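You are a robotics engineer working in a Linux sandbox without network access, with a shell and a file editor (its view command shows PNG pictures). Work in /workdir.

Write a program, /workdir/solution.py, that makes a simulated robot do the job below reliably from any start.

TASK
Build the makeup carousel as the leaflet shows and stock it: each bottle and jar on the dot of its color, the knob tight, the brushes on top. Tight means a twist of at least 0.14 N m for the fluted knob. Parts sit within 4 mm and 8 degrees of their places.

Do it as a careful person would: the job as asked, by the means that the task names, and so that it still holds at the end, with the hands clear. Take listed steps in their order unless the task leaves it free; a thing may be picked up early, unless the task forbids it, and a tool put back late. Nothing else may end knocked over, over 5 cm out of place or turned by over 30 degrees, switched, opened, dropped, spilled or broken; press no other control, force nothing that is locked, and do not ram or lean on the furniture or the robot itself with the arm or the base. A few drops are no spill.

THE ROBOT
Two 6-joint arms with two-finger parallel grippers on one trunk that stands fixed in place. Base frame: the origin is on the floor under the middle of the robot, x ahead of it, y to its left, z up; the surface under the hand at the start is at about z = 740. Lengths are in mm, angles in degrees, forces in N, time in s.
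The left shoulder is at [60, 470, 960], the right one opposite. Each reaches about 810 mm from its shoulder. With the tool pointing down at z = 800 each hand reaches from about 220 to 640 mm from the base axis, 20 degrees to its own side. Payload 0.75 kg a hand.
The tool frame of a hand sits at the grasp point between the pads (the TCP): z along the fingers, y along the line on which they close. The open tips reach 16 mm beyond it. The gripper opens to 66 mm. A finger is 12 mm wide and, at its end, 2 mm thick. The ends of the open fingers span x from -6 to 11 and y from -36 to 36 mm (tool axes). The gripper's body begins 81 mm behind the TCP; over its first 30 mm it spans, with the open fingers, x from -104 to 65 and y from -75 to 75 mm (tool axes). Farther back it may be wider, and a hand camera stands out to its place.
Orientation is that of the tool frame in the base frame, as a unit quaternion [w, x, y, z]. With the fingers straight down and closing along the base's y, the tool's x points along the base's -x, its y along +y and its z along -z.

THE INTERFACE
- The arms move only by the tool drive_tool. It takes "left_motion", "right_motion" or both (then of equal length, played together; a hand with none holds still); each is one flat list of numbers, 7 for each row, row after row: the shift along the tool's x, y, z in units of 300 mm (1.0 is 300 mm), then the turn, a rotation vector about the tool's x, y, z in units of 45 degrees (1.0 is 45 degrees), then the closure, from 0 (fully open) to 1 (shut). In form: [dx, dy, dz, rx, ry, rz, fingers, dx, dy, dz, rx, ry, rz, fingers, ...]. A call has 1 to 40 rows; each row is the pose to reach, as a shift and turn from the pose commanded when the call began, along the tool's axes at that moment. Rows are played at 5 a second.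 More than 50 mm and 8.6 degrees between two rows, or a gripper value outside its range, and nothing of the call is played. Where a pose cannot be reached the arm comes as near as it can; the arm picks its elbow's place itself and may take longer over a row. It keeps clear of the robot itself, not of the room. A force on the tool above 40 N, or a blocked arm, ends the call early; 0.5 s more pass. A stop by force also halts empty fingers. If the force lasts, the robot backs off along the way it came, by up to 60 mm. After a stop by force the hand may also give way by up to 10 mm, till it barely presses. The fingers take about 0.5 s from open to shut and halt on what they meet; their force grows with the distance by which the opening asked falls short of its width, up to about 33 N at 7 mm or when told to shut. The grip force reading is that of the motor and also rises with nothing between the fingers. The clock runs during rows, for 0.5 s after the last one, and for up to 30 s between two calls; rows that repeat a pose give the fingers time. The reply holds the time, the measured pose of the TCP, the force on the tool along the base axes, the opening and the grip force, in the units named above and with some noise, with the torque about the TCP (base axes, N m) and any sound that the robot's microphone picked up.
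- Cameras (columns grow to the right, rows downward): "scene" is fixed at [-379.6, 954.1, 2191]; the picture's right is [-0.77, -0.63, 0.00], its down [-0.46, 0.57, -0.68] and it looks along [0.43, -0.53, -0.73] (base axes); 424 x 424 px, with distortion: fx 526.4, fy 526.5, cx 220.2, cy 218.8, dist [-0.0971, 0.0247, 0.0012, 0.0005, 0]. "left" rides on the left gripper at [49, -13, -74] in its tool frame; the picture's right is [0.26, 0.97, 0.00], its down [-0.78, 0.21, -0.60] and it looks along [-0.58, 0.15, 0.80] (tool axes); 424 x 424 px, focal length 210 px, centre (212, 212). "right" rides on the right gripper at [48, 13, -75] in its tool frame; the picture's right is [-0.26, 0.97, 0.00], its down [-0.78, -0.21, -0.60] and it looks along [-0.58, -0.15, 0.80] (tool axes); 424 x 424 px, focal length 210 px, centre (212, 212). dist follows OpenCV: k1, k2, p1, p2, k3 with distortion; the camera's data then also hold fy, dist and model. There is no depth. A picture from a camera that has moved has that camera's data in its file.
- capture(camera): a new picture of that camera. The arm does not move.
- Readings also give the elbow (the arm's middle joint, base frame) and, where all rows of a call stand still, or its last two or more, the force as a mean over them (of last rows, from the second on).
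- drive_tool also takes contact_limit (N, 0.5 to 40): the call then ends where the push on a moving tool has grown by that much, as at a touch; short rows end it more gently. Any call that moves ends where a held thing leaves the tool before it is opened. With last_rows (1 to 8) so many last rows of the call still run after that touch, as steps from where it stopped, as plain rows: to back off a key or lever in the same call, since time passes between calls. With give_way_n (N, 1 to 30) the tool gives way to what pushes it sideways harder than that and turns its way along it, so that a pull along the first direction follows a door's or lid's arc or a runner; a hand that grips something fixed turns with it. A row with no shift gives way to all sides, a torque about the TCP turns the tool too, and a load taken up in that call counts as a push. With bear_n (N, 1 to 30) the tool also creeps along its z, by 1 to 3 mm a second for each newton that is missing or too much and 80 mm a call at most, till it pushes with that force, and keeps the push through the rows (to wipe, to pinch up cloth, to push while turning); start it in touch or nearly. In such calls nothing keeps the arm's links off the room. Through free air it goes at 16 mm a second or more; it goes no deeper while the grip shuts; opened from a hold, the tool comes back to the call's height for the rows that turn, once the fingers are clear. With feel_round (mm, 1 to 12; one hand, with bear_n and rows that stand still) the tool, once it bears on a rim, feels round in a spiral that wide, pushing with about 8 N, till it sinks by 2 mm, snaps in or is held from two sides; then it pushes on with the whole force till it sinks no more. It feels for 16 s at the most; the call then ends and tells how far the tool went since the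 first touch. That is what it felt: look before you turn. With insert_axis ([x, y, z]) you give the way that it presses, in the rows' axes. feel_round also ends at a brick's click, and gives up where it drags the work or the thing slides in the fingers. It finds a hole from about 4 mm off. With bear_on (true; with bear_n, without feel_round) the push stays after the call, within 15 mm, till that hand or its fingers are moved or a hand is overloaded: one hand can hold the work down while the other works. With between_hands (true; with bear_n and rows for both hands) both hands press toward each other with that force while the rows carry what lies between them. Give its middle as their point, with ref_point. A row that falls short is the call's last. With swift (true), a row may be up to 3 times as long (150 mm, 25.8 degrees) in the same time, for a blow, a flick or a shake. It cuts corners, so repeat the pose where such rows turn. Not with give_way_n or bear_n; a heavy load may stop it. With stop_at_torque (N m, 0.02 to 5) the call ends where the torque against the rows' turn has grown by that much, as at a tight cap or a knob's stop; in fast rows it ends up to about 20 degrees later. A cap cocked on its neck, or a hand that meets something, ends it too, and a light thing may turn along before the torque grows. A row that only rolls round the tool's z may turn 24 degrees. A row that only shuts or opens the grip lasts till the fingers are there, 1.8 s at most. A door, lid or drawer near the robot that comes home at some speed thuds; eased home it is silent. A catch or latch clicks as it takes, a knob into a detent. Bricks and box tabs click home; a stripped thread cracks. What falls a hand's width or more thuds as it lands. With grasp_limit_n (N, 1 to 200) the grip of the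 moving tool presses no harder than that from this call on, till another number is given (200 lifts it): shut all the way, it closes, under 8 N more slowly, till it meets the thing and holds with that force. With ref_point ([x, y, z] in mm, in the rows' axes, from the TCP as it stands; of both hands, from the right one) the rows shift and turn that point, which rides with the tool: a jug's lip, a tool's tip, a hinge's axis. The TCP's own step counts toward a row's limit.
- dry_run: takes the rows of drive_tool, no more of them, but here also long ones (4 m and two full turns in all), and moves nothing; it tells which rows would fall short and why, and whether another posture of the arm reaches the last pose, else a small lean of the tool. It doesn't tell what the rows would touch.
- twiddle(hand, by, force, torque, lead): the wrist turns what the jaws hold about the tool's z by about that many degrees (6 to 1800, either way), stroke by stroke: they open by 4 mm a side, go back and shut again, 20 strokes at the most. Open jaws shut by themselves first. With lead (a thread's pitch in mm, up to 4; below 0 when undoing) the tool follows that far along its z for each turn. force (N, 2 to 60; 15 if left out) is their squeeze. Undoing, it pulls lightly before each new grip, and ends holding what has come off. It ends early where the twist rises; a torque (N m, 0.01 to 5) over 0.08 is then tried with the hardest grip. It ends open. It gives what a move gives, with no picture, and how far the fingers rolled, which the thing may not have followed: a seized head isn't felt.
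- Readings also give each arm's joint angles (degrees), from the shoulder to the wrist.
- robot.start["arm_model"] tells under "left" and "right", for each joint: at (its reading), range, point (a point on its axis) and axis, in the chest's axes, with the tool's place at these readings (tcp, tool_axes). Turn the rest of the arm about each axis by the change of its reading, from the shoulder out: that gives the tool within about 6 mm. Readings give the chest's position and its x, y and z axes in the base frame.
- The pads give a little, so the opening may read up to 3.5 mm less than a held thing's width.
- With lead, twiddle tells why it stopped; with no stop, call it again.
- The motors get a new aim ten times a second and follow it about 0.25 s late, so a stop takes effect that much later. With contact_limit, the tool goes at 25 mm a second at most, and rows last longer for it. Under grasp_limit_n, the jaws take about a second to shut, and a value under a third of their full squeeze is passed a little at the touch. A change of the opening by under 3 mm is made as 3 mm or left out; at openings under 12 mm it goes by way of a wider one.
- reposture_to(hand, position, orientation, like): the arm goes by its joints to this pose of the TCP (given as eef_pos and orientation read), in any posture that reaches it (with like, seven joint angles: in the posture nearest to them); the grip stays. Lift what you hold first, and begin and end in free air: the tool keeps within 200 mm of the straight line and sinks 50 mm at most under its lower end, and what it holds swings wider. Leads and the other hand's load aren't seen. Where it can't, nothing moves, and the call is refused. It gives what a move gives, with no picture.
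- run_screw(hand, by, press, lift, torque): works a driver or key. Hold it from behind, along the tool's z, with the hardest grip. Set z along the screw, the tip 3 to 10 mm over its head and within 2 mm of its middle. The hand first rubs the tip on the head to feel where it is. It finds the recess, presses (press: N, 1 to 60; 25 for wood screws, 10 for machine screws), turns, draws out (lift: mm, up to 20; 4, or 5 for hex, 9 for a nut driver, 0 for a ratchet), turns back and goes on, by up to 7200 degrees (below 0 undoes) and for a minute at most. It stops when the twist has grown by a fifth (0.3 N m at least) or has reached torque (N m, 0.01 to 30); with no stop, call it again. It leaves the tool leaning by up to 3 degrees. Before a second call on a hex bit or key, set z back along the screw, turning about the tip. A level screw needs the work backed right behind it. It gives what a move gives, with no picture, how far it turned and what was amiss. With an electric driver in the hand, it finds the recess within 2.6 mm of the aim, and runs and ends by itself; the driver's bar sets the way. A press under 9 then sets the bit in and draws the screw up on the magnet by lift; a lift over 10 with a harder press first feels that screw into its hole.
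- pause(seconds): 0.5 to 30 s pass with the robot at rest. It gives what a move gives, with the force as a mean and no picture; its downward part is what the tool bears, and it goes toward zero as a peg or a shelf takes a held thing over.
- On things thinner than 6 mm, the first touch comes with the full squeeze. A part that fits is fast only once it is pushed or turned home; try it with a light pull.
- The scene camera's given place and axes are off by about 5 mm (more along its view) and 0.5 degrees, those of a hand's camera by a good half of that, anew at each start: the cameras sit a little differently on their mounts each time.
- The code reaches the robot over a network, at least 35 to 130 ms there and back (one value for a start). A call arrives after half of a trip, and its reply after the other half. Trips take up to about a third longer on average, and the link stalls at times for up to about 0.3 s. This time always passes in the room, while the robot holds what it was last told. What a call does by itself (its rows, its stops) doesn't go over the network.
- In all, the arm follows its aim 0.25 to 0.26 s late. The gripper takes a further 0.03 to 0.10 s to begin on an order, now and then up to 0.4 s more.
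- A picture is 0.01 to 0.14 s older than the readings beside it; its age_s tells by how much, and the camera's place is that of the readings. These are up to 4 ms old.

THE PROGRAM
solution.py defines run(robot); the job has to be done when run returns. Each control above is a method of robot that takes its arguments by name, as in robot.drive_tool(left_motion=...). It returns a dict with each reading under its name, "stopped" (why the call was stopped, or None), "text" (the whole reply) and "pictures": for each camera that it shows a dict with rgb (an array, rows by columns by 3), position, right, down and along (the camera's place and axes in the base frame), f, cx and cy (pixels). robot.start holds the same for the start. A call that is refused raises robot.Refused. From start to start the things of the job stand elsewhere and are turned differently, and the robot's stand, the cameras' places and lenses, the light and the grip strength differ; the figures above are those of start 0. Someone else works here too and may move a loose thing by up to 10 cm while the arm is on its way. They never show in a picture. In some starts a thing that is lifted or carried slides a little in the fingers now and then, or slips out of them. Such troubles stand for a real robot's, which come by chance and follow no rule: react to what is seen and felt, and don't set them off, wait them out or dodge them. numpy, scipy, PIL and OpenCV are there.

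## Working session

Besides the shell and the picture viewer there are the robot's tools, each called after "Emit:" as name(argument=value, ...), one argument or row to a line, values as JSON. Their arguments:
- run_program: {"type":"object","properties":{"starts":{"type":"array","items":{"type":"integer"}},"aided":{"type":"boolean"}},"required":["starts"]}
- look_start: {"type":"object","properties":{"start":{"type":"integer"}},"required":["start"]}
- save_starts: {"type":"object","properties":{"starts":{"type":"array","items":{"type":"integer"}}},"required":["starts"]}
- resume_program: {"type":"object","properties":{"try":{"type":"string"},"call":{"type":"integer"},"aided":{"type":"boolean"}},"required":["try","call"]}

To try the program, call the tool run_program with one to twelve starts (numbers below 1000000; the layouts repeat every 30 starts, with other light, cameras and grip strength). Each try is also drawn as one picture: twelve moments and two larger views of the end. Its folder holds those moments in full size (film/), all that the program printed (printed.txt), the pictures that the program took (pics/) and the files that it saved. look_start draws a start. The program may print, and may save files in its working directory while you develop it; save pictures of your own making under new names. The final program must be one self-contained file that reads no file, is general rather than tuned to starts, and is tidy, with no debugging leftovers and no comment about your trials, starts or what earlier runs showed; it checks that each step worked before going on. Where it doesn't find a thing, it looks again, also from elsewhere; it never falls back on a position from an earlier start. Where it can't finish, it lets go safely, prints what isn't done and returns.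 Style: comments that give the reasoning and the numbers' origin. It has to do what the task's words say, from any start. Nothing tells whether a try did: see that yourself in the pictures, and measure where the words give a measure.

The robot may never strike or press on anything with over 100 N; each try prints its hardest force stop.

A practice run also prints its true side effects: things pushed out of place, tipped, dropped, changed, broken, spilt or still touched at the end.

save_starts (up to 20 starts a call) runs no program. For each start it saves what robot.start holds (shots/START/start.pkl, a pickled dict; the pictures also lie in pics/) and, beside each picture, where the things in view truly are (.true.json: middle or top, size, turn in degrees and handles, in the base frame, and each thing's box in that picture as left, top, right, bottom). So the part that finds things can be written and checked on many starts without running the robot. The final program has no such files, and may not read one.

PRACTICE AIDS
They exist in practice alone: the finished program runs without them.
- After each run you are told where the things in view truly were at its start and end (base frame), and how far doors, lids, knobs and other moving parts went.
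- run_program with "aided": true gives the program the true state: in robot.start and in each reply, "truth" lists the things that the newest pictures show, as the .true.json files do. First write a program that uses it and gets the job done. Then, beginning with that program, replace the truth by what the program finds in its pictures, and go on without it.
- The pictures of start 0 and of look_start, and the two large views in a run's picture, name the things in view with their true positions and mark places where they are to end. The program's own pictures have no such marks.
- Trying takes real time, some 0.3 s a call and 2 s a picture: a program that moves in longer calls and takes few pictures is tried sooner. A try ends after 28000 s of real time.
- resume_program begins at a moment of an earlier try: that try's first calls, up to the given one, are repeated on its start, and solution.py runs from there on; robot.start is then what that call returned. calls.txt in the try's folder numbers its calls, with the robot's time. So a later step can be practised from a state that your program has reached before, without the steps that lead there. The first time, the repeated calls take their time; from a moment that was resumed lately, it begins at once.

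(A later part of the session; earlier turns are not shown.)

```bash
cd /workdir; cat src/k_hands.py
```

```text
# ------------------------------------------------------------------------------- looking

def rest_pose(side):
    return leaning((300, -470 * MIRROR[side], 1080), 0, 0)


# The right hand's views for the survey (x, y, z, yaw, tilt), mirrored for the left one. They
# cover the table between them, and differ in every joint, which the calibration needs.
VIEWS = ((260, -440, 1030, 15, -10), (420, -480, 1090, 105, -20), (480, -500, 1090, 90, -10),
         (400, -500, 1040, -30, 0), (360, -380, 1060, 15, -20), (340, -260, 1030, 15, -20),
         (460, -180, 1060, -60, -10), (360, -60, 1000, 60, -10), (260, -100, 1030, 30, -10))
RESTING = (6, 6, 0.15, 0.1, 0.1, 4)   # spreads of a thing that can only have slid and turned
# Of an outline in its right place, 0.65 and more lies on edges; in a wrong place, under 0.5.
SEEN = 0.56
GLIMPSE = 0.08   # a smaller share of an outline tells nothing


class Eyes:
    """Moves the hand cameras about, and keeps the world model true to their pictures."""

    def __init__(self, robot):
        self.world = World()
        self.arms = [Arm(robot, "left"), Arm(robot, "right")]
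        self.planner = Planner(self.world, self.arms)

    def other(self, arm):
        return self.arms[arm is self.arms[0]]

    def tour(self, arm, aside=0):
        """Pictures of an arm's half of the table, taken from high above anything on it."""
        s, pictures = MIRROR[arm.side], []
        for x, y, z, yaw, tilt in VIEWS:
            T = leaning((x - abs(aside) / 2, y * s, z), (yaw + aside) * s, tilt)
            arm.track(swing(arm.q, arm.reading_for(T)))
            pictures.append(arm.look())
        arm.track(swing(arm.q, arm.reading_for(rest_pose(arm.side))))
        return pictures

    def survey(self, aside):
        """Calibrates both arms and finds the kit, with the views turned aside by some degrees."""
        for arm in self.arms:
            arm.calibration = Calibration(arm.side)
            arm.track(swing(arm.q, arm.reading_for(rest_pose(arm.side))))
        tours = [self.tour(arm, aside) for arm in self.arms]
        own_fingers = [finger_sighting(tour, OPEN) for tour in tours]
        adjust(own_fingers, {})
        pictures = tours[0] + tours[1]
        for p in pictures:
            p.cover_fingers(OPEN)
        sightings, places = colour_sightings(pictures)
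        adjust(own_fingers + sightings, places)
        # The landmarks' edges sharpen the calibration enough to tell the smaller things apart.
        for kinds in (LANDMARKS, KIT):
            missing = self.world.search(kinds, pictures)
            self.world.refine(pictures, own_fingers)
        if missing:
            raise Trouble("not found: " + ", ".join(kind.name for kind in missing))
        self.world.table = Table(pictures, self.world.things)
        self.world.unpack_rack()

    def park(self, arm):
        if norm(arm.T[:2, 3] - rest_pose(arm.side)[:2, 3]) > 40 or arm.T[2, 3] < 1040:
            arm.track(self.planner.route(arm, rest_pose(arm.side)))

    def travel(self, arm, T):
        if self.other(arm).closure < 1:
            self.park(self.other(arm))
        arm.track(self.planner.route(arm, T))

    def view(self, arm, point, distance, turned=0):
        """A picture of a point from above."""
        self.travel(arm, self.planner.viewpoint(arm, point, distance, turned))
        arm.open_to(OPEN)
        return arm.look()

    def spot(self, thing, picture, span=3, enough=SEEN):
        """Corrects the place of a thing at rest. Returns whether it is there, or None if it is hidden."""
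        fit = self.world.sight(thing, picture, span, RESTING)
        if fit.visible > GLIMPSE and fit.match < 0.7 and thing.kind in (TURNTABLE, DECK):
            # These turn at a touch, with all that is on them.
            before = thing.local
            self.world.find_turn(thing, [picture], np.arange(-44, 45, 2), 5)
            fit = max(fit, self.world.sight(thing, picture, 5, RESTING), key=evidence)
            thing.local = before
        self.log("spot", thing.name, offset(thing.T, picture.camera @ fit.T)[[0, 1, 2, 5]], round(fit.match, 2), round(fit.visible, 2))
        if fit.visible < GLIMPSE:
            return None
        if fit.match > enough:
            thing.slide(picture.camera @ fit.T)
        return fit.match > enough

    def find_again(self, thing):
        """Looks for a thing round its last place, and then all over the table, standing or toppled.
        Returns whether it was found."""
        arm, last, pictures = self.planner.nearer_arm(thing.spot), np.array([*thing.spot, TABLE_Z]), []

        def found():
            return (self.world.locate(thing, pictures, may_lie=True)
                    and self.spot(thing, self.world.best_views(thing, pictures)[0], 6))

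        for turned in (0, 70, -70):
            pictures.append(self.view(arm, last, 330, turned))
            if self.spot(thing, pictures[-1], 6, 0.7) or (len(pictures) > 1 and found()):
                return True
        for arm in self.arms:
            self.park(arm)
        pictures = self.tour(self.arms[0]) + self.tour(self.arms[1])
        return bool(found())

    def gauge(self, arm, thing):
        """Takes out what height error the survey has left, by how big a wide part looks from close
        by. Returns the pictures."""
        pictures = [self.view(arm, thing.T[:3, 3], 220, turned) for turned in (50, -50)]
        fits = [(p, self.world.sight(thing, p, 6, (5, 5, 5, 1, 1, 4))) for p in pictures]
        poses = [p.camera @ fit.T for p, fit in fits if fit.match > SEEN]
        self.log("gauge", arm.side, [(round((p.camera @ f.T)[2, 3] - thing.T[2, 3], 1), round(f.match, 2)) for p, f in fits])
        if poses:
            arm.calibration.sag += np.clip(np.mean([T[2, 3] for T in poses]) - thing.T[2, 3], -4, 4)
        self.spot(thing, pictures[-1], 6)
        return pictures

    def post(self, arm, seat):
        """A hand sees its own divider edge on. This posts the other hand where it sees its face."""
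        helper, guide = self.other(arm), seat.guide
        self.spot(guide, arm.look(), 4)
        T = self.planner.lookout(helper, arm, seat)
        if T is not None:
            self.travel(helper, T)
            helper.open_to(OPEN)
            # The arms' calibrations differ by a millimetre or two. What both see takes that out.
            picture = helper.look()
            fit = self.world.sight(guide, picture, 4, (3, 3, 1.5, 0.2, 0.2, 0.5))
            self.log("post", offset(guide.T, picture.camera @ fit.T), round(fit.match, 2), round(fit.visible, 2))
            helper.skew = guide.T @ inverse(picture.camera @ fit.T) if fit.match > SEEN else np.eye(4)

    def fit_held(self, arm, picture, spreads, may_slide=True):
        """Corrects how the load lies in the fingers, within spreads in the tool's axes. Returns by
        how much (mm) its foot was off, or None if it is not to be made out."""
        thing, about = arm.held, inverse(arm.held.local) @ pose(PAD)
        expected, others = inverse(picture.camera) @ thing.T, self.world.in_the_way(thing, picture.camera)
        fit = picture.fit(thing.kind.shape, expected, firmness(spreads, about), others, (6, 4, 3, 2, 1.5, 1.5))
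        self.log("held", picture.calibration.side, offset(expected @ about, fit.T @ about), round(fit.match, 2), round(fit.visible, 2))
        if fit.visible < GLIMPSE:
            return 0.0
        # Between flat pads it can slide two ways and swing about the line on which they close.
        for far, good in ((9, 0.72), (21, 0.6)):
            if may_slide and fit.match < good:
                slides = itertools.product(range(-far, far + 1, 3), range(-6, 22, 3), range(-15 - far, 16 + far, 4))
                poses = [thing.T @ about @ nudge((x, 0, z, 0, swung, 0)) @ inverse(about) for x, z, swung in slides]
                if not thing.kind.grip.period:   # held by a round cap, it can also twist
                    poses += [thing.T @ upright(0, 0, 0, by) for by in range(-42, 45, 6)]
                best = self.world.sight_among(thing, picture, poses, 3, firmness(np.maximum(spreads, (4, 0, 4, 0, 5, 0)), about))
                self.log("slid?", offset(expected @ about, best.T @ about), round(best.match, 2), round(best.visible, 2))
                fit = best if best.match > 0.65 and evidence(best) > 1.2 * evidence(fit) else fit
        if fit.match < 0.45:
            return None
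        thing.put(picture.camera @ fit.T, arm)
        return norm(offset(expected, fit.T)[:3])

    def see_held(self, arm, picture):
        """Like fit_held, with each camera trusted for what it can tell."""
        if arm.held.kind is not DIVIDER:
            return self.fit_held(arm, picture, (0.7, 0.4, 0.3, 0.5, 1.5, 1.5))
        helper, slid = self.other(arm), 0.0
        if helper.skew is not None:
            slid = self.fit_held(arm, helper.look(), (2, 0.02, 2, 0.02, 3, 0.02))
        self.fit_held(arm, picture, (0.02, 0.4, 0.02, 0.5, 0.02, 1.5), may_slide=False)
        return slid

    def see_pressing(self, arm, seat):
        """Looks how the load lies while it may press on its seat. Returns the nudge of its lead from
        where that belongs, and by how many degrees the push rocks the carousel."""
        picture, guide, lead = arm.look(), seat.guide, pose(arm.held.kind.lead)
        self.see_held(arm, picture)
        T = guide.T
        if guide.kind in (TURNTABLE, DECK):
            # It rocks about the edge of the glide ring, by up to 5 degrees.
            ring = self.world.one(RING)
            pivot = upright(*ring.spot, ring.T[2, 3] + RING.height, heading((seat.T @ lead)[:2, 3] - ring.spot))
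            pivot = pivot @ pose((RING.radius, 0, 0))
            poses = [pivot @ nudge((0, 0, 0, 0, rock, 0)) @ inverse(pivot) @ spun(T, yaw)
                     for rock in (0, 2.5, 5) for yaw in (-3, 0, 3)]
            fit = self.world.sight_among(guide, picture, poses, 2, firmness((2, 2, 0.3, 1, 2, 4), inverse(T) @ pivot))
            self.log("rocked", offset(T, picture.camera @ fit.T), round(fit.match, 2), round(fit.visible, 2))
            if fit.visible > GLIMPSE:
                T = picture.camera @ fit.T if fit.match > SEEN else T
        lie = offset(T @ inverse(guide.T) @ seat.T @ lead, arm.held.T @ lead)
        self.log("lie", lie, round(lean_of(T), 1), arm.reply[arm.side + "_force"])
        return lie, lean_of(T)

    def see_seated(self, thing, picture):
        """Whether a picture shows a thing in its seat (True), amiss near it (its pose) or not at all (None)."""
        seat, radius = thing.seat, thing.ball[1]
        if thing.kind is DIVIDER and abs(unit(picture.camera[:3, 3] - thing.ball[0]) @ thing.T[:3, 1]) < 0.25:
            return None   # edge on
        self.spot(seat.guide, picture)
        fit = self.world.sight(thing, picture, 2, (0.7, 0.7, 4, 0.7, 0.7, 2))
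        if fit.match < 0.68 and fit.visible > GLIMPSE:
            leans = np.arange(-3, 4) * min(8, 200 / radius)
            poses = [raised(thing.T, height) @ nudge((0, 0, 0, a, b, c)) for height, a, b, c in itertools.product(
                np.linspace(0, min(seat.entry + 2, 24), 3), leans, leans, leans[::3] if thing.kind.period else [0])]
            amiss = self.world.sight_among(thing, picture, poses, 6, firmness((3, 3, 4, 4, 4, 6)))
            fit = amiss if evidence(amiss) > 1.2 * evidence(fit) else fit
        T = picture.camera @ fit.T
        d = offset(thing.T, T)
        self.log("after", d, round(fit.match, 2), round(fit.visible, 2))
        if fit.match < 0.6 or fit.visible < GLIMPSE:
            return None
        # The turntable is judged by its height alone: it hides the foot, which may have been pushed.
        aside = norm(d[:2]) * (thing.kind is not TURNTABLE)
        return True if aside < 4.5 and d[2] < min(6, seat.entry / 2) and lean_of(T) < 6 else T


# ------------------------------------------------------------------------------ handling

class Hands(Eyes):
    """Picks things up and sets them down."""

    def confirm(self, thing, picture, span):
        # Seen edge on, a divider hardly shows its place. What it stands in does, if less sharply.
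        shown, enough = (thing.parent, 0.45) if thing.kind is DIVIDER else (thing, SEEN)
        if not self.spot(shown, picture, span, enough):
            raise Trouble("the %s is not where it was" % thing.name)

    def pick(self, thing, plan):
        arm, width = plan.arm, thing.kind.grip.width
        T = thing.T @ plan.grasp
        depth = thing.depth(T)
        behind = T @ pose((0, 0, max(depth + 50, TRAVEL_Z - T[2, 3] + 17) / T[2, 2]))
        direct = lean_of(T) > 135 and strain(arm.calibration.reading_for(behind)) < np.inf
        if direct:
            self.travel(arm, behind)
            arm.open_to(OPEN)
        self.confirm(thing, arm.look() if direct else self.view(arm, thing.T[:3, 3], 260), 8)
        over = raised(thing.T @ plan.grasp, depth + 12)
        if direct:
            arm.line(over, 15)
        else:
            self.travel(arm, over)
        self.confirm(thing, arm.look(), 5)
        arm.open_to(plan.opening)
        T = thing.T @ plan.grasp
        arm.line(raised(T, depth + 3), 15)
        arm.line(T, 8)
        arm.settle(T, PAD, (1.2, 1.2, 1.3, 2, 2, 2), 4)
        arm.shut()
        self.log("grip", arm.gap, offset(T, arm.T))
        if not max(width - 4, 1.2) < arm.gap < width + 2:
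            arm.open_to(plan.opening)
            raise Trouble("the fingers missed the " + thing.name)
        # The fingers have centred it between them, and squared it up if it has flat sides.
        miss = carry(inverse(arm.T) @ T, PAD) - PAD
        thing.parent, thing.local = arm, pose(miss * (1, 0, 1)) @ inverse(plan.grasp)
        arm.held = thing

    def at(self, arm, seat, height):
        """The tool's pose that holds its load so far above a seat."""
        return raised(seat.T @ inverse(arm.held.local), height)

    def height(self, arm, seat):
        return arm.held.T[2, 3] - seat.T[2, 3]

    def aim(self, arm, seat):
        """Looks at the load and at its seat. Returns by how much the load had slid, or None."""
        picture = arm.look()
        slid = self.see_held(arm, picture)
        if seat.guide and self.spot(seat.guide, picture, 4) is False and seat.guide.parent is None:
            raise Trouble("the %s is not where it was" % seat.guide.name)
        return slid

    def bring(self, arm, seat):
        """Brings the load over a seat and looks at both. Returns the seat, turned to suit the arm."""
        for _ in range(3):
            turned = self.planner.best_turn(arm, seat)
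            if turned is None:
                raise Trouble("the %s cannot be set down the way it lies in the fingers" % arm.held.name)
            self.travel(arm, self.at(arm, turned, seat.entry + 25))
            if arm.held.kind is DIVIDER and seat.host.kind is TURNTABLE:
                self.post(arm, turned)
            slid = self.aim(arm, seat)
            if slid is None and seat.host:
                raise Trouble("the %s does not lie in the fingers as it should" % arm.held.name)
            if slid is None or slid < 6:
                break
        return turned

    def enter(self, arm, seat):
        """Gets the load started in its seat. The joints scatter by about as much as the seats
        forgive, so it may land on the rim: then it is lifted and tried again, a little aside."""
        thing = arm.held
        for attempt in range(14):
            # The golden angle spreads the later tries evenly round the aim.
            aside = turn(2, 137.5 * attempt)[:, 0] * seat.play / 2 * np.sqrt(max(attempt - 2, 0))
            if thing.kind is DIVIDER and seat.host.kind is TURNTABLE:   # its groove is 7 mm deep
                aside += 1.5 * seat.T[:3, 0]
            arm.line(shifted(self.at(arm, seat, seat.entry + 3), aside), 8)
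            if attempt:
                self.aim(arm, seat)
            over = shifted(self.at(arm, seat, seat.entry + 3), aside)
            arm.settle(over, carry(thing.local, thing.kind.lead), (0.8, 0.8, 2, 1.5, 1.5, 2), 3)
            for push in (0, 4):
                arm.line(raised(over, -3 - min(9, seat.entry + 1.5) - push), 4, free=False)
                lie, rock = self.see_pressing(arm, seat)
                if askew(lie, seat):
                    break
                if lie[2] < seat.inside:
                    return
                if lie[2] > seat.entry - 2 or rock > 2.5:
                    break
        raise Trouble("the %s does not go into its place" % thing.name)

    def lower(self, arm, seat):
        """Lowers the load until the seat bears it. Where it sticks, it is eased, and turned a little."""
        for stalls, wiggle in enumerate((0, 0, 1.2, -1.2, 2.4, -2.4)):
            height, before = self.height(arm, seat), np.inf
            while 1.5 < height < before - 4:
                before, goal = height, max(height - 10, -2.1)
                T = spun(self.at(arm, seat, goal), wiggle, carry(seat.T, arm.held.kind.lead))
                arm.line(T, 5, free=False)
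                height = self.height(arm, seat)
                self.log("lowered", round(goal), offset(seat.T, arm.held.T), arm.reply[arm.side + "_force"])
            if height < 3.5 or (seat.host is None and stalls):
                break
            arm.line(self.at(arm, seat, height + 3), 6, free=False)
            self.aim(arm, seat)
        arm.relax()

    def release(self, arm, T, parent=None):
        """Lets go of the load, which is then at T, and rises clear of it."""
        thing, arm.held = arm.held, None
        thing.put(T, parent)
        arm.open_to(thing.kind.grip.width + 9)
        arm.line(raised(arm.T, max(thing.depth(arm.T), 0) + 21), 12)

    def set_down(self, arm, seat):
        """Sets the load on the table."""
        seat = self.bring(arm, seat)
        arm.line(self.at(arm, seat, 6), 10)
        self.lower(arm, seat)
        self.release(arm, pose((*arm.held.spot, seat.T[2, 3]), seat.T[:3, :3]))

    def insert(self, arm, seat):
        """Puts the load into a seat. Returns the seat, as it was turned."""
        seat = self.bring(arm, seat)
        try:
            self.enter(arm, seat)
            self.lower(arm, seat)
            lie, _ = self.see_pressing(arm, seat)
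            # What sticks in the last part of the way drops home as the fingers open.
            if lie[2] > min(seat.inside, 10) or (lie[2] > 3.5 and askew(lie, seat)):
                raise Trouble("the %s sticks" % arm.held.name)
        except Trouble:
            if arm.grips:
                raise
            # It has left the fingers right over its seat. The check will show where it went.
        self.release(arm, seat.T, seat.host)
        return seat


def askew(lie, seat):
    """Whether a part lies too far aside or leans too much to be in its seat. The taller that is, the
    more an error of a degree or two in the carousel's lean adds to the measure."""
    return norm(lie[:2]) > 4 + seat.entry / 35 or norm(lie[3:5]) > 7
```

```bash
cd /workdir; cat src/l_job.py src/g_arm.py
```

```text
# -------------------------------------------------------------------------------- the job

COMFORT = 4.0   # plans that cost more are at the edge of the reach: the thing is moved nearer first
THREAD = 6.9    # how far above the deck the knob rests on the stud before it is turned
STROKE = 150    # how far the wrist rolls each way to turn the knob
TIGHT = 0.2     # N m: the 0.14 that is asked for, and twice the error of the wrist's measure


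class Job(Hands):
    """The steps of the leaflet."""

    def __init__(self, robot):
        super().__init__(robot)
        self.tight = False

    def persist(self, step, thing, *details):
        """Does a step; after a trouble, puts things in order, looks again and tries anew."""
        for attempt in range(7):
            try:
                if attempt:
                    self.recover(thing)
                return step(thing, *details)
            except Trouble as trouble:
                print("Try %d with the %s: %s." % (attempt + 1, thing.name, trouble))
                self.seen()
        raise Trouble("the %s would not go into its place" % thing.name)

    def recover(self, thing):
        for arm in self.arms:
            if not (arm.grips and arm.held is thing and thing.home):   # a divider is hard to put back
                self.empty(arm)
        loose = thing.parent if thing.parent and thing.parent is getattr(thing.home, "host", None) else thing
        if loose.parent is None and not self.find_again(loose):
            raise Trouble("the %s is not to be found" % loose.name)

    def empty(self, arm):
        """Frees a hand, whether it still has its load or has lost it."""
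        thing = arm.held
        if thing and not arm.grips:
            if thing.home and norm(thing.spot - thing.home.T[:2, 3]) < 30:
                self.release(arm, thing.home.T, thing.home.host)
            else:
                self.release(arm, upright(*thing.spot, TABLE_Z, yaw_of(thing.T)))
        elif thing and thing.home:
            self.insert(arm, thing.home)
        elif thing:
            seats = (seat for seat in self.planner.parking(thing, arm, arm) if self.planner.best_turn(arm, seat))
            seat = next(seats, None)
            if seat is None:
                raise Trouble("there is no place to put the " + thing.name)
            self.set_down(arm, seat)

    def stow(self, thing, seat=None):
        """Puts a thing elsewhere on the table; with a seat, where an arm can take it on to that."""
        way = self.planner.stowage(thing, seat)
        if way is None:
            # Its nearest neighbour may be what hems it in.
            others = [t for t in self.world.loose() if t is not thing and t.kind not in (FOOT, EMPTY_RACK)]
            for other in sorted(others, key=lambda t: norm(t.spot - thing.spot) - t.kind.radius)[:2]:
                if self.planner.stowage(other):
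                    self.persist(self.stow, other)
                    break
            raise Trouble("there is no way to move the " + thing.name)
        plan, parking = way
        self.log("stow", thing.name, plan.arm.side, round(plan.cost, 1), parking.T[:2, 3], round(180 - lean_of(plan.grasp)))
        self.pick(thing, plan)
        self.set_down(plan.arm, parking)

    def prepare(self, thing, seat):
        """A plan that takes a thing to a seat, after standing it up or moving it nearer if need be."""
        for _ in range(2):
            if thing.lies:
                self.stow(thing, seat)
        plan = None if thing.lies else self.planner.plan(thing, seat)
        if thing.parent is None and (plan is None or plan.cost > COMFORT):
            self.stow(thing, seat)
            plan = self.planner.plan(thing, seat)
        if plan is None:
            raise Trouble("neither arm can bring the %s to its place" % thing.name)
        self.log("plan", thing.name, plan.arm.side, round(plan.cost, 1), round(180 - lean_of(plan.grasp)))
        return plan

    def place_foot(self, foot):
        """Clears a site that both arms reach well, and slides the foot there."""
        spot, blockers = self.planner.site()
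        for thing in blockers:
            self.persist(self.stow, thing)
        if norm(spot - foot.spot) > 1:
            seat = Seat(None, upright(*spot, TABLE_Z))
            plan = self.planner.plan(foot, seat, lift=30)
            if plan is None:
                raise Trouble("neither arm can move the foot")
            arm = plan.arm
            self.pick(foot, plan)
            try:
                # An outstretched arm cannot lift it, but takes off some of its weight.
                seat = self.planner.best_turn(arm, seat, lift=30) or seat
                arm.line(raised(arm.T, 4), 4, free=False)
                arm.line(self.at(arm, seat, 4), 7, free=False)
                arm.line(self.at(arm, seat, 0), 4, free=False)
                self.log("slid", offset(seat.T, foot.T), arm.reply[arm.side + "_force"])
            finally:
                self.release(arm, upright(*foot.spot, TABLE_Z, yaw_of(foot.T)))
            if not self.spot(foot, arm.look(), 8) or norm(spot - foot.spot) > 15:
                raise Trouble("the foot has not come along")
        self.planner.keep_clear = [(foot.spot, TURNTABLE.radius + 25)]

    def check_foot(self, arm, foot):
        """Looks at the foot with the arm whose load is going to hide it."""
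        if not self.spot(foot, self.view(arm, foot.T[:3, 3], 260), 8):
            if not self.find_again(foot):
                raise Trouble("the foot is not to be found")
            self.persist(self.place_foot, foot)
            raise Trouble("the foot had been moved")

    def fit(self, thing, seat):
        """Takes a thing, from wherever it is, into its seat, and checks that it is there."""
        arm = thing.parent if thing.parent in self.arms else self.planner.nearer_arm(thing.spot)
        if thing.seat is None:
            if arm.held and not self.planner.best_turn(arm, seat):
                self.empty(arm)
            if arm.held is None:
                plan = self.prepare(thing, seat)
                arm = plan.arm
                if seat.guide.kind is FOOT and thing.parent is None:
                    self.check_foot(arm, seat.guide)
                self.pick(thing, plan)
            thing.seat = self.insert(arm, seat)
        self.check_seated(arm, thing)

    def check_seated(self, arm, thing):
        seat, amiss = thing.seat, []
        watcher = arm if self.other(arm).skew is None else self.other(arm)
        for turned in (None, 60, -60, 0):
            picture = watcher.look() if turned is None else self.view(arm, thing.ball[0], 210, turned)
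            verdict = self.see_seated(thing, picture)
            if verdict is True:
                return
            amiss += [] if verdict is None else [verdict]
        thing.seat = None
        if len(amiss) > 1:
            thing.put(amiss[-1], seat.host)
            raise Trouble("the %s does not sit right" % thing.name)
        thing.put(upright(*thing.spot, TABLE_Z))
        if self.find_again(thing):
            raise Trouble("the %s has fallen onto the table" % thing.name)
        thing.seat = seat
        thing.put(seat.T, seat.host)
        print("The %s was put in its place, but cannot be made out there." % thing.name)

    def fit_all(self, things, seats):
        """Fills seats with things that are all alike."""
        things, seats = list(things), list(seats)
        while things:
            plans = [[self.planner.plan(thing, seat) for seat in seats] for thing in things]
            costs = np.array([[plan.cost if plan else 100 for plan in row] for row in plans])
            # Of the best pairing, the hardest pair that has a plan goes first, while there is room.
            i, j = max(zip(*linear_sum_assignment(costs)), key=lambda pair: costs[pair] % 100)
            thing = things.pop(i)
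            self.persist(self.fit, thing, seats.pop(j))
            self.mark(thing.name)

    def pockets(self, turntable):
        """The pocket for each kind of bottle and jar, by the colour of its dot."""
        tints = self.world.dot_colours([p for arm in self.arms for p in self.gauge(arm, turntable)])
        if any(tint is None for tint in tints):
            raise Trouble("not all dots are to be seen")
        self.log("dots", np.array(tints).ravel())
        seats = {}
        for kinds in (JARS, LACQUERS, [PERFUME], FOUNDATIONS):
            order = [i for i, (_, name) in enumerate(POCKETS) if kinds[0].name.endswith(name)]
            if len(order) == 2:
                # 1 if the two dots differ just as the two paints do, -1 if the other way round.
                paints = np.subtract(*(PAINTS[kind.name.split()[0]] for kind in kinds))
                sign = (tints[order[0]] - tints[order[1]]) @ paints / (paints @ paints)
                self.log("order", round(sign, 2))
                if abs(sign) < 0.3:
                    raise Trouble("two dots look alike")
                order = order if sign > 0 else order[::-1]
            for kind, i in zip(kinds, order):
                seats[kind] = Seat(turntable, upright(*POCKETS[i][0], FLOOR), kind.period, POCKET_TOP - FLOOR, turntable)
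        return seats

    @contextlib.contextmanager
    def braced(self, arm):
        """An arm pinches a divider meanwhile, so that the carousel cannot turn."""
        divider, grasp = self.planner.brace(arm)
        self.travel(arm, divider.T @ grasp @ pose((0, 0, -70)))
        arm.open_to(OPEN)
        self.spot(self.world.one(TURNTABLE), arm.look())
        arm.open_to(BRACE_GAP)
        try:
            arm.line(divider.T @ grasp @ pose((0, 0, -25)), 10)
            arm.line(divider.T @ grasp, 6)
            arm.settle(divider.T @ grasp, PAD, (2, 2, 3, 3, 3, 3), 2)
            arm.shut()
            self.log("brace", arm.gap, 180 - lean_of(grasp))
            if not 1.2 < arm.gap < 6:
                raise Trouble("the fingers missed the divider")
            yield
        finally:
            arm.open_to(BRACE_GAP)
            arm.line(divider.T @ grasp @ pose((0, 0, -70)), 10)

    def knob_height(self, knob, picture):
        """Sees how far above the deck the knob is on its stud."""
        deck, fits = knob.parent, []
        # Screwing down in a hand that stays put, the knob may draw the column and the deck up.
        seen = picture.camera @ self.world.sight(deck, picture, 4, (5, 5, 3, 0.5, 0.5, 4)).T
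        deck.slide(seen)
        for height in (-1, 3, THREAD):
            knob.local = upright(0, 0, DECK_FLOOR + height)
            fits.append(self.world.sight(knob, picture, 1, (0.5, 0.5, 2, 0.5, 0.5, 5)))
        fit = max(fits, key=evidence)
        z = (picture.camera @ fit.T)[2, 3]
        knob.local = upright(0, 0, z - deck.T[2, 3])
        self.log("knob", round(z - seen[2, 3] - DECK_FLOOR, 1), round(fit.match, 2), round(seen[2, 3] - deck.T[2, 3], 1))
        if fit.match < 0.5:
            raise Trouble("the knob is not on its stud")
        return z - seen[2, 3] - DECK_FLOOR

    def stroke(self, arm, friction, step):
        """Turns the knob as far as the wrist goes. Returns whether it has become tight."""
        twists = [0]
        while arm.aim[5] < STROKE:
            # Once it bears on the deck, the twist grows by up to 0.025 N m a degree.
            angle = min(arm.aim[5] + (4 if twists[-1] > 0.07 else step), STROKE + 8)
            twists.append(arm.roll(angle) - friction)
            self.log("twist", round(arm.aim[5]), round(twists[-1], 2))
            # A weak grip may slip before it gets to TIGHT, and then keeps its twist a long way.
            if min(twists[-2:]) > TIGHT or min(twists[-6:]) > TIGHT - 0.035:
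                return True
        return False

    def tighten(self, knob):
        helper, arm = self.arms

        def on_knob(above):
            q = arm.reading_for(leaning(carry(knob.T, UP * (KNOB.grip.points[0][2] + PAD[2] + above)), 0, 0))
            return arm.calibration.tool(np.r_[q[:5], -STROKE])

        self.park(arm)
        with self.braced(helper):
            self.travel(arm, on_knob(45))
            arm.open_to(KNOB.grip.width + 18)
            try:
                friction = np.median([arm.roll(angle - STROKE) for angle in range(10, 80, 10)])
                self.log("friction", round(friction, 3))
                arm.roll(-STROKE)
                height = self.knob_height(knob, arm.look())
                arm.line(on_knob(0), 8)
                for _ in range(16):   # twice as many strokes as the thread is long
                    arm.settle(on_knob(0), PAD * (0, 0, 1), (1.7, 1.7, 3, 1.5, 1.5, 10), 3)
                    arm.shut()
                    tight = self.stroke(arm, friction, 43 if height > 2.5 else 12)
                    arm.roll(arm.q[5])
                    if tight:   # this seats the column, in case it was drawn up
                        arm.line(raised(arm.T, -4), 4, free=False)
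                        arm.relax()
                    arm.open_to(KNOB.grip.width + 14)
                    arm.roll(-STROKE)
                    height = self.knob_height(knob, arm.look())
                    if tight and height < 1.5:
                        knob.seat, self.tight = knob.seat._replace(local=knob.local), True
                        return
                raise Trouble("the knob does not get tight")
            finally:
                arm.open_to(KNOB.grip.width + 14)
                arm.line(raised(arm.T, 45), 12)
                self.park(arm)

    def find_kit(self):
        for aside in (0, 20, -20):
            try:
                return self.survey(aside)
            except Trouble as trouble:
                print("Looking over the table: %s." % trouble)
        raise Trouble("the kit is not all to be found")

    def build(self):
        self.find_kit()
        self.mark("survey")
        one, every = self.world.one, self.world.all
        foot, turntable, column, deck = one(FOOT), one(TURNTABLE), one(COLUMN), one(DECK)
        self.persist(self.place_foot, foot)
        self.mark("foot")
        self.fit_all(every(RING), [Seat(foot, upright(0, 0, 14), 0, 37, foot, 2.6)])
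        # Turned so that the left hand can later hold a divider with an easy wrist.
        yaw = heading(SHOULDER["left"][:2] - foot.spot) - 52 - yaw_of(foot.T)
        self.fit_all([turntable], [Seat(foot, upright(0, 0, 26, yaw), 90, 25, foot, 2.6)])
        for kind, seat in self.persist(self.pockets, turntable).items():
            self.fit_all(every(kind), [seat])
        self.fit_all([column], [Seat(turntable, upright(0, 0, FLOOR), 90, 32, turntable)])
        self.fit_all(every(DIVIDER), [Seat(turntable, upright(0, 0, 0, yaw) @ upright(60.5, 0, FLOOR), 360, 100, turntable)
                                      for yaw in range(0, 360, 90)])
        self.fit_all([deck], [Seat(column, upright(0, 0, 102), 90, 5, turntable)])
        self.fit_all(every(KNOB), [Seat(deck, upright(0, 0, DECK_FLOOR + THREAD), 0, 7.2, deck)])
        self.persist(self.tighten, one(KNOB))
        self.mark("tight")
        self.fit_all(every(BRUSH), [Seat(deck, upright(*at, DECK_FLOOR), 0, 13, deck) for at in CUPS])
        for brush in every(BRUSH):   # a hand may have brushed against one of the earlier ones
            self.persist(self.fit, brush, brush.seat)

    def leave(self):
        """Empties both hands and takes them clear."""
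        for arm in self.arms:
            try:
                self.empty(arm)
            except Trouble:
                if arm.held:   # straight down, onto whatever is there
                    with contextlib.suppress(Trouble):
                        self.lower(arm, Seat(None, pose((*arm.held.spot, TABLE_Z), arm.held.T[:3, :3])))
                    self.release(arm, arm.held.T)
        for arm in self.arms:
            if self.world.table:
                self.park(arm)

    def undone(self):
        """What is not done yet."""
        if self.world.table is None:
            return ["nothing is built"]
        parts = [t.name for t in self.world.things if t.seat is None and t.kind not in (FOOT, EMPTY_RACK)]
        return ["the %s is not in its place" % name for name in parts] + ["the knob is not tight"] * (not self.tight)


def run(robot):
    job = Job(robot)
    for phase in (job.build, job.leave):
        try:
            phase()
        except Exception as trouble:   # whatever it is, the hands still have to let go
            print("Giving up: %s." % trouble)
    print("Not done: " + "; ".join(job.undone()) + "." if job.undone() else "The carousel is built and stocked.")


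# -------------------------------------------------------------------------------- motion

OPEN = 66.0
PAD = np.array([1.5, 0.0, 8.0])   # the middle of the pads, in the tool's frame
STIFFNESS = np.array([0.75, 4.6, 4.0, 1.4, 0.65, 0.18])   # N m for a degree between aim and reading
# Friction: by how many degrees each joint's aim leads its reading at rest (row 0), while it
# moves up (row 1) and while it moves down (row -1), and how much a short move of it scatters.
LEAD = np.array([[0, -0.15, 0, 0, 0, 0], [0.1, 0.95, 0.45, 0.35, 0.22, 0.2], [-0.1, 0.15, -0.45, -0.35, -0.22, -0.2]])
SHOULDER_LEAD = (0, -0.1, -0.22)   # in the same rows: what each N m of the arm's own weight adds
SHOULDER_LIMIT = 11.6   # N m of weight; under more, the shoulder does not rise
SCATTER = np.array([0.06, 0.15, 0.15, 0.2, 0.13, 0.15])


class Trouble(Exception):
    """A step did not work; the message says how."""


class Arm:
    """One arm. It takes true poses, and makes up for its readings' errors and its friction."""

    def __init__(self, robot, side):
        self.robot, self.side = robot, side
        self.calibration = Calibration(side)
        self.closure = 0.0
        self.held = None
        self.skew = None   # while it watches the other hand: what makes the two see things alike
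        self.note(robot.start)
        self.aim = self.q.copy()
        self.bias = np.zeros(6)   # what the last moves needed on top of LEAD

    def note(self, reply):
        self.reply = reply
        self.q = read_joints(self.side, reply)
        self.gap = reply[self.side + "_finger_gap"]

    @property
    def T(self):
        return self.calibration.tool(self.q)

    @property
    def mass(self):
        return self.held.kind.mass if self.held else 0.0

    def balls(self, q, gap):
        """Balls that fill the hand and the forearm."""
        T, joints = self.calibration.tool(q), chain(self.side, self.calibration.true_joints(q))[1]
        hand = hand_balls(self.side, round(gap))
        forearm = np.c_[np.linspace(joints[3], joints[2], 8), np.full(8, 40)]
        return np.vstack([np.c_[carry(T, hand[:, :3]), hand[:, 3]], forearm])

    def reading_for(self, T):
        q = self.calibration.reading_for(T)
        if q is None:
            raise Trouble("the %s arm cannot reach there" % self.side)
        return q

    def lead(self, q, ways):
        weight = gravity_load(self.side, q)
        lead = LEAD[ways, np.arange(6)] + self.bias - (gravity_load(self.side, q, self.mass) - weight) / STIFFNESS
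        lead[1] = min(lead[1] + SHOULDER_LEAD[ways[1]] * weight[1], 69.8 - q[1])   # its range ends at 70
        return lead

    def play(self, aims, **options):
        """Plays joint aims as rows. Returns False if the robot ended the call early."""
        # Within the limits for a row. Under a heavy load, haste reads as a force and stops the call.
        steps, longest = [self.aim], 40 if self.mass < 0.2 else 16
        for aim in aims:
            d = offset(chain(self.side, steps[-1])[0], chain(self.side, aim)[0])
            rolls = np.array_equal(steps[-1][:5], aim[:5])
            n = 1 + int(max(norm(d[:3]) / longest, norm(d[3:]) / (16 if rolls else 7.5)))
            steps += list(np.linspace(steps[-1], aim, n + 1)[1:])
        # Twenty rows turn by less than half a circle, so their rotation vectors stay unambiguous.
        for first in range(1, len(steps), 20):
            start, batch = chain(self.side, self.aim)[0], steps[first:first + 20]
            rows = [np.r_[offset(start, chain(self.side, aim)[0]) / np.repeat((300, 45), 3), self.closure]
                    for aim in batch]
            try:
                self.note(self.robot.drive_tool(**{self.side + "_motion": np.ravel(rows).tolist()}, **options))
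            except self.robot.Refused as refusal:
                raise Trouble("a move was refused (%s)" % refusal)
            if self.reply["stopped"] or "out of reach" in self.reply["text"]:
                self.take_aim()
                return False
            self.aim = batch[-1]
        return True

    def take_aim(self):
        """Rows count from the commanded pose. Where a call has left that unknown, this sets it."""
        self.aim = self.q.copy()
        reading = [self.reply[self.side + name] for name in ("_eef_pos", "_orientation", "_joint angles")]
        with contextlib.suppress(self.robot.Refused):
            self.note(self.robot.reposture_to(hand=self.side, **dict(zip(("position", "orientation", "like"), reading))))

    @property
    def grips(self):
        # The pads give by up to 3.5 mm, and by 1.3 mm on the thin dividers.
        return self.held is not None and self.gap > max(self.held.kind.grip.width - 5, 1.2)

    def track(self, readings, free=True):
        """Leads the joints through a list of readings. In free air, it learns from how they follow."""
        aims, before, ways, runs, self.skew = [], self.q, np.zeros(6, int), np.zeros(6), None
        for q in readings:
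            step = np.where(np.abs(q - before) > 0.03, q - before, 0)
            runs = np.where(step * ways < 0, 0, runs) + np.abs(step)
            ways = np.where(step != 0, np.sign(step).astype(int), ways)
            before = before + step
            aims.append(q + self.lead(q, ways))
        finished = self.play(aims + aims[-1:])
        if self.held and not self.grips:
            raise Trouble("the %s slipped out of the fingers" % self.held.name)
        if not finished:
            raise Trouble("the %s arm was stopped" % self.side)
        if free:
            self.bias += 0.5 * np.clip(readings[-1] - self.q, -1, 1) * (ways != 0)

    def straight(self, A, B, step):
        """Readings along the straight way between two poses, with a gentle start and end."""
        d = offset(A, B)
        n = 2 + int(1.5 * max(norm(d[:3]) / step, norm(d[3:]) / 7))
        return [self.reading_for(A @ nudge(d * share)) for share in eased(n)]

    def line(self, T, step=25, free=True):
        self.track(self.straight(self.T, T, step), free)

    def settle(self, T, point, spreads, tries=8):
        """Corrects until a point that rides with the tool is where it would be with the tool at T,
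        to within spreads (shifts and turns in the base's axes)."""
        frame = pose(point, T[:3, :3].T)
        for attempt in range(tries + 1):
            miss = offset(self.T @ frame, T @ frame) / spreads
            if attempt and miss[2] * spreads[2] < -5:   # five times the scatter of a move
                self.relax()
                raise Trouble("the %s hand has come down on something" % self.side)
            if norm(miss) < 1 or attempt == tries:
                return
            J = transfer(inverse(frame)) @ jacobian(self.side, self.q) / np.array(spreads)[:, None]
            # Each joint that moves adds its scatter, so as few as possible are to move.
            offers = []
            for chosen in itertools.product((0, 1), repeat=6):
                A = J * chosen
                step = np.linalg.solve(A.T @ A + np.eye(6) / 4, A.T @ miss)
                offers.append((norm(miss - A @ step) ** 2 + norm(A * SCATTER) ** 2, step))
            self.track([self.q + min(offers[1:], key=lambda offer: offer[0])[1]])

    def roll(self, angle):
        """Rolls the downward hand to an angle. Returns the twist (N m) that the wrist then bears,
        its own friction included: the mean of what its lag and the torque reading tell."""
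        for step in np.linspace(self.aim[5], angle, 2 + int(abs(angle - self.aim[5]) / 160))[1:]:
            if not self.play([np.r_[self.aim[:5], step]] * 2):
                raise Trouble("the %s wrist was stopped" % self.side)
        return ((self.aim[5] - self.q[5]) * STIFFNESS[5] + self.reply[self.side + "_torque"][2]) / 2

    def open_to(self, gap):
        if abs(self.closure - (1 - min(gap, OPEN) / OPEN)) > 0.01:
            self.closure = 1 - min(gap, OPEN) / OPEN
            self.play([self.aim] * 2)

    def shut(self):
        self.closure = 1.0
        self.play([self.aim] * 2, grasp_limit_n=200)

    def relax(self):
        """Stops pressing on what the hand has met."""
        self.play([self.q + self.lead(self.q, np.zeros(6, int))] * 2)

    def look(self):
        picture = Picture(self.robot.capture(camera=self.side)["pictures"][self.side], self.calibration, self.q)
        picture.cover_fingers(self.gap)
        if self.skew is not None:
            picture.skew = self.skew
        return picture


def eased(n):
    return (1 - np.cos(np.pi * np.arange(1, n + 1) / n)) / 2


def swing(a, b):
    """Readings between two postures, by the joints."""
    n = 2 + int(1.5 * np.max(np.abs(b - a) / (4, 4, 5, 7, 7, 7)))
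    return [a + (b - a) * share for share in eased(n)]
```

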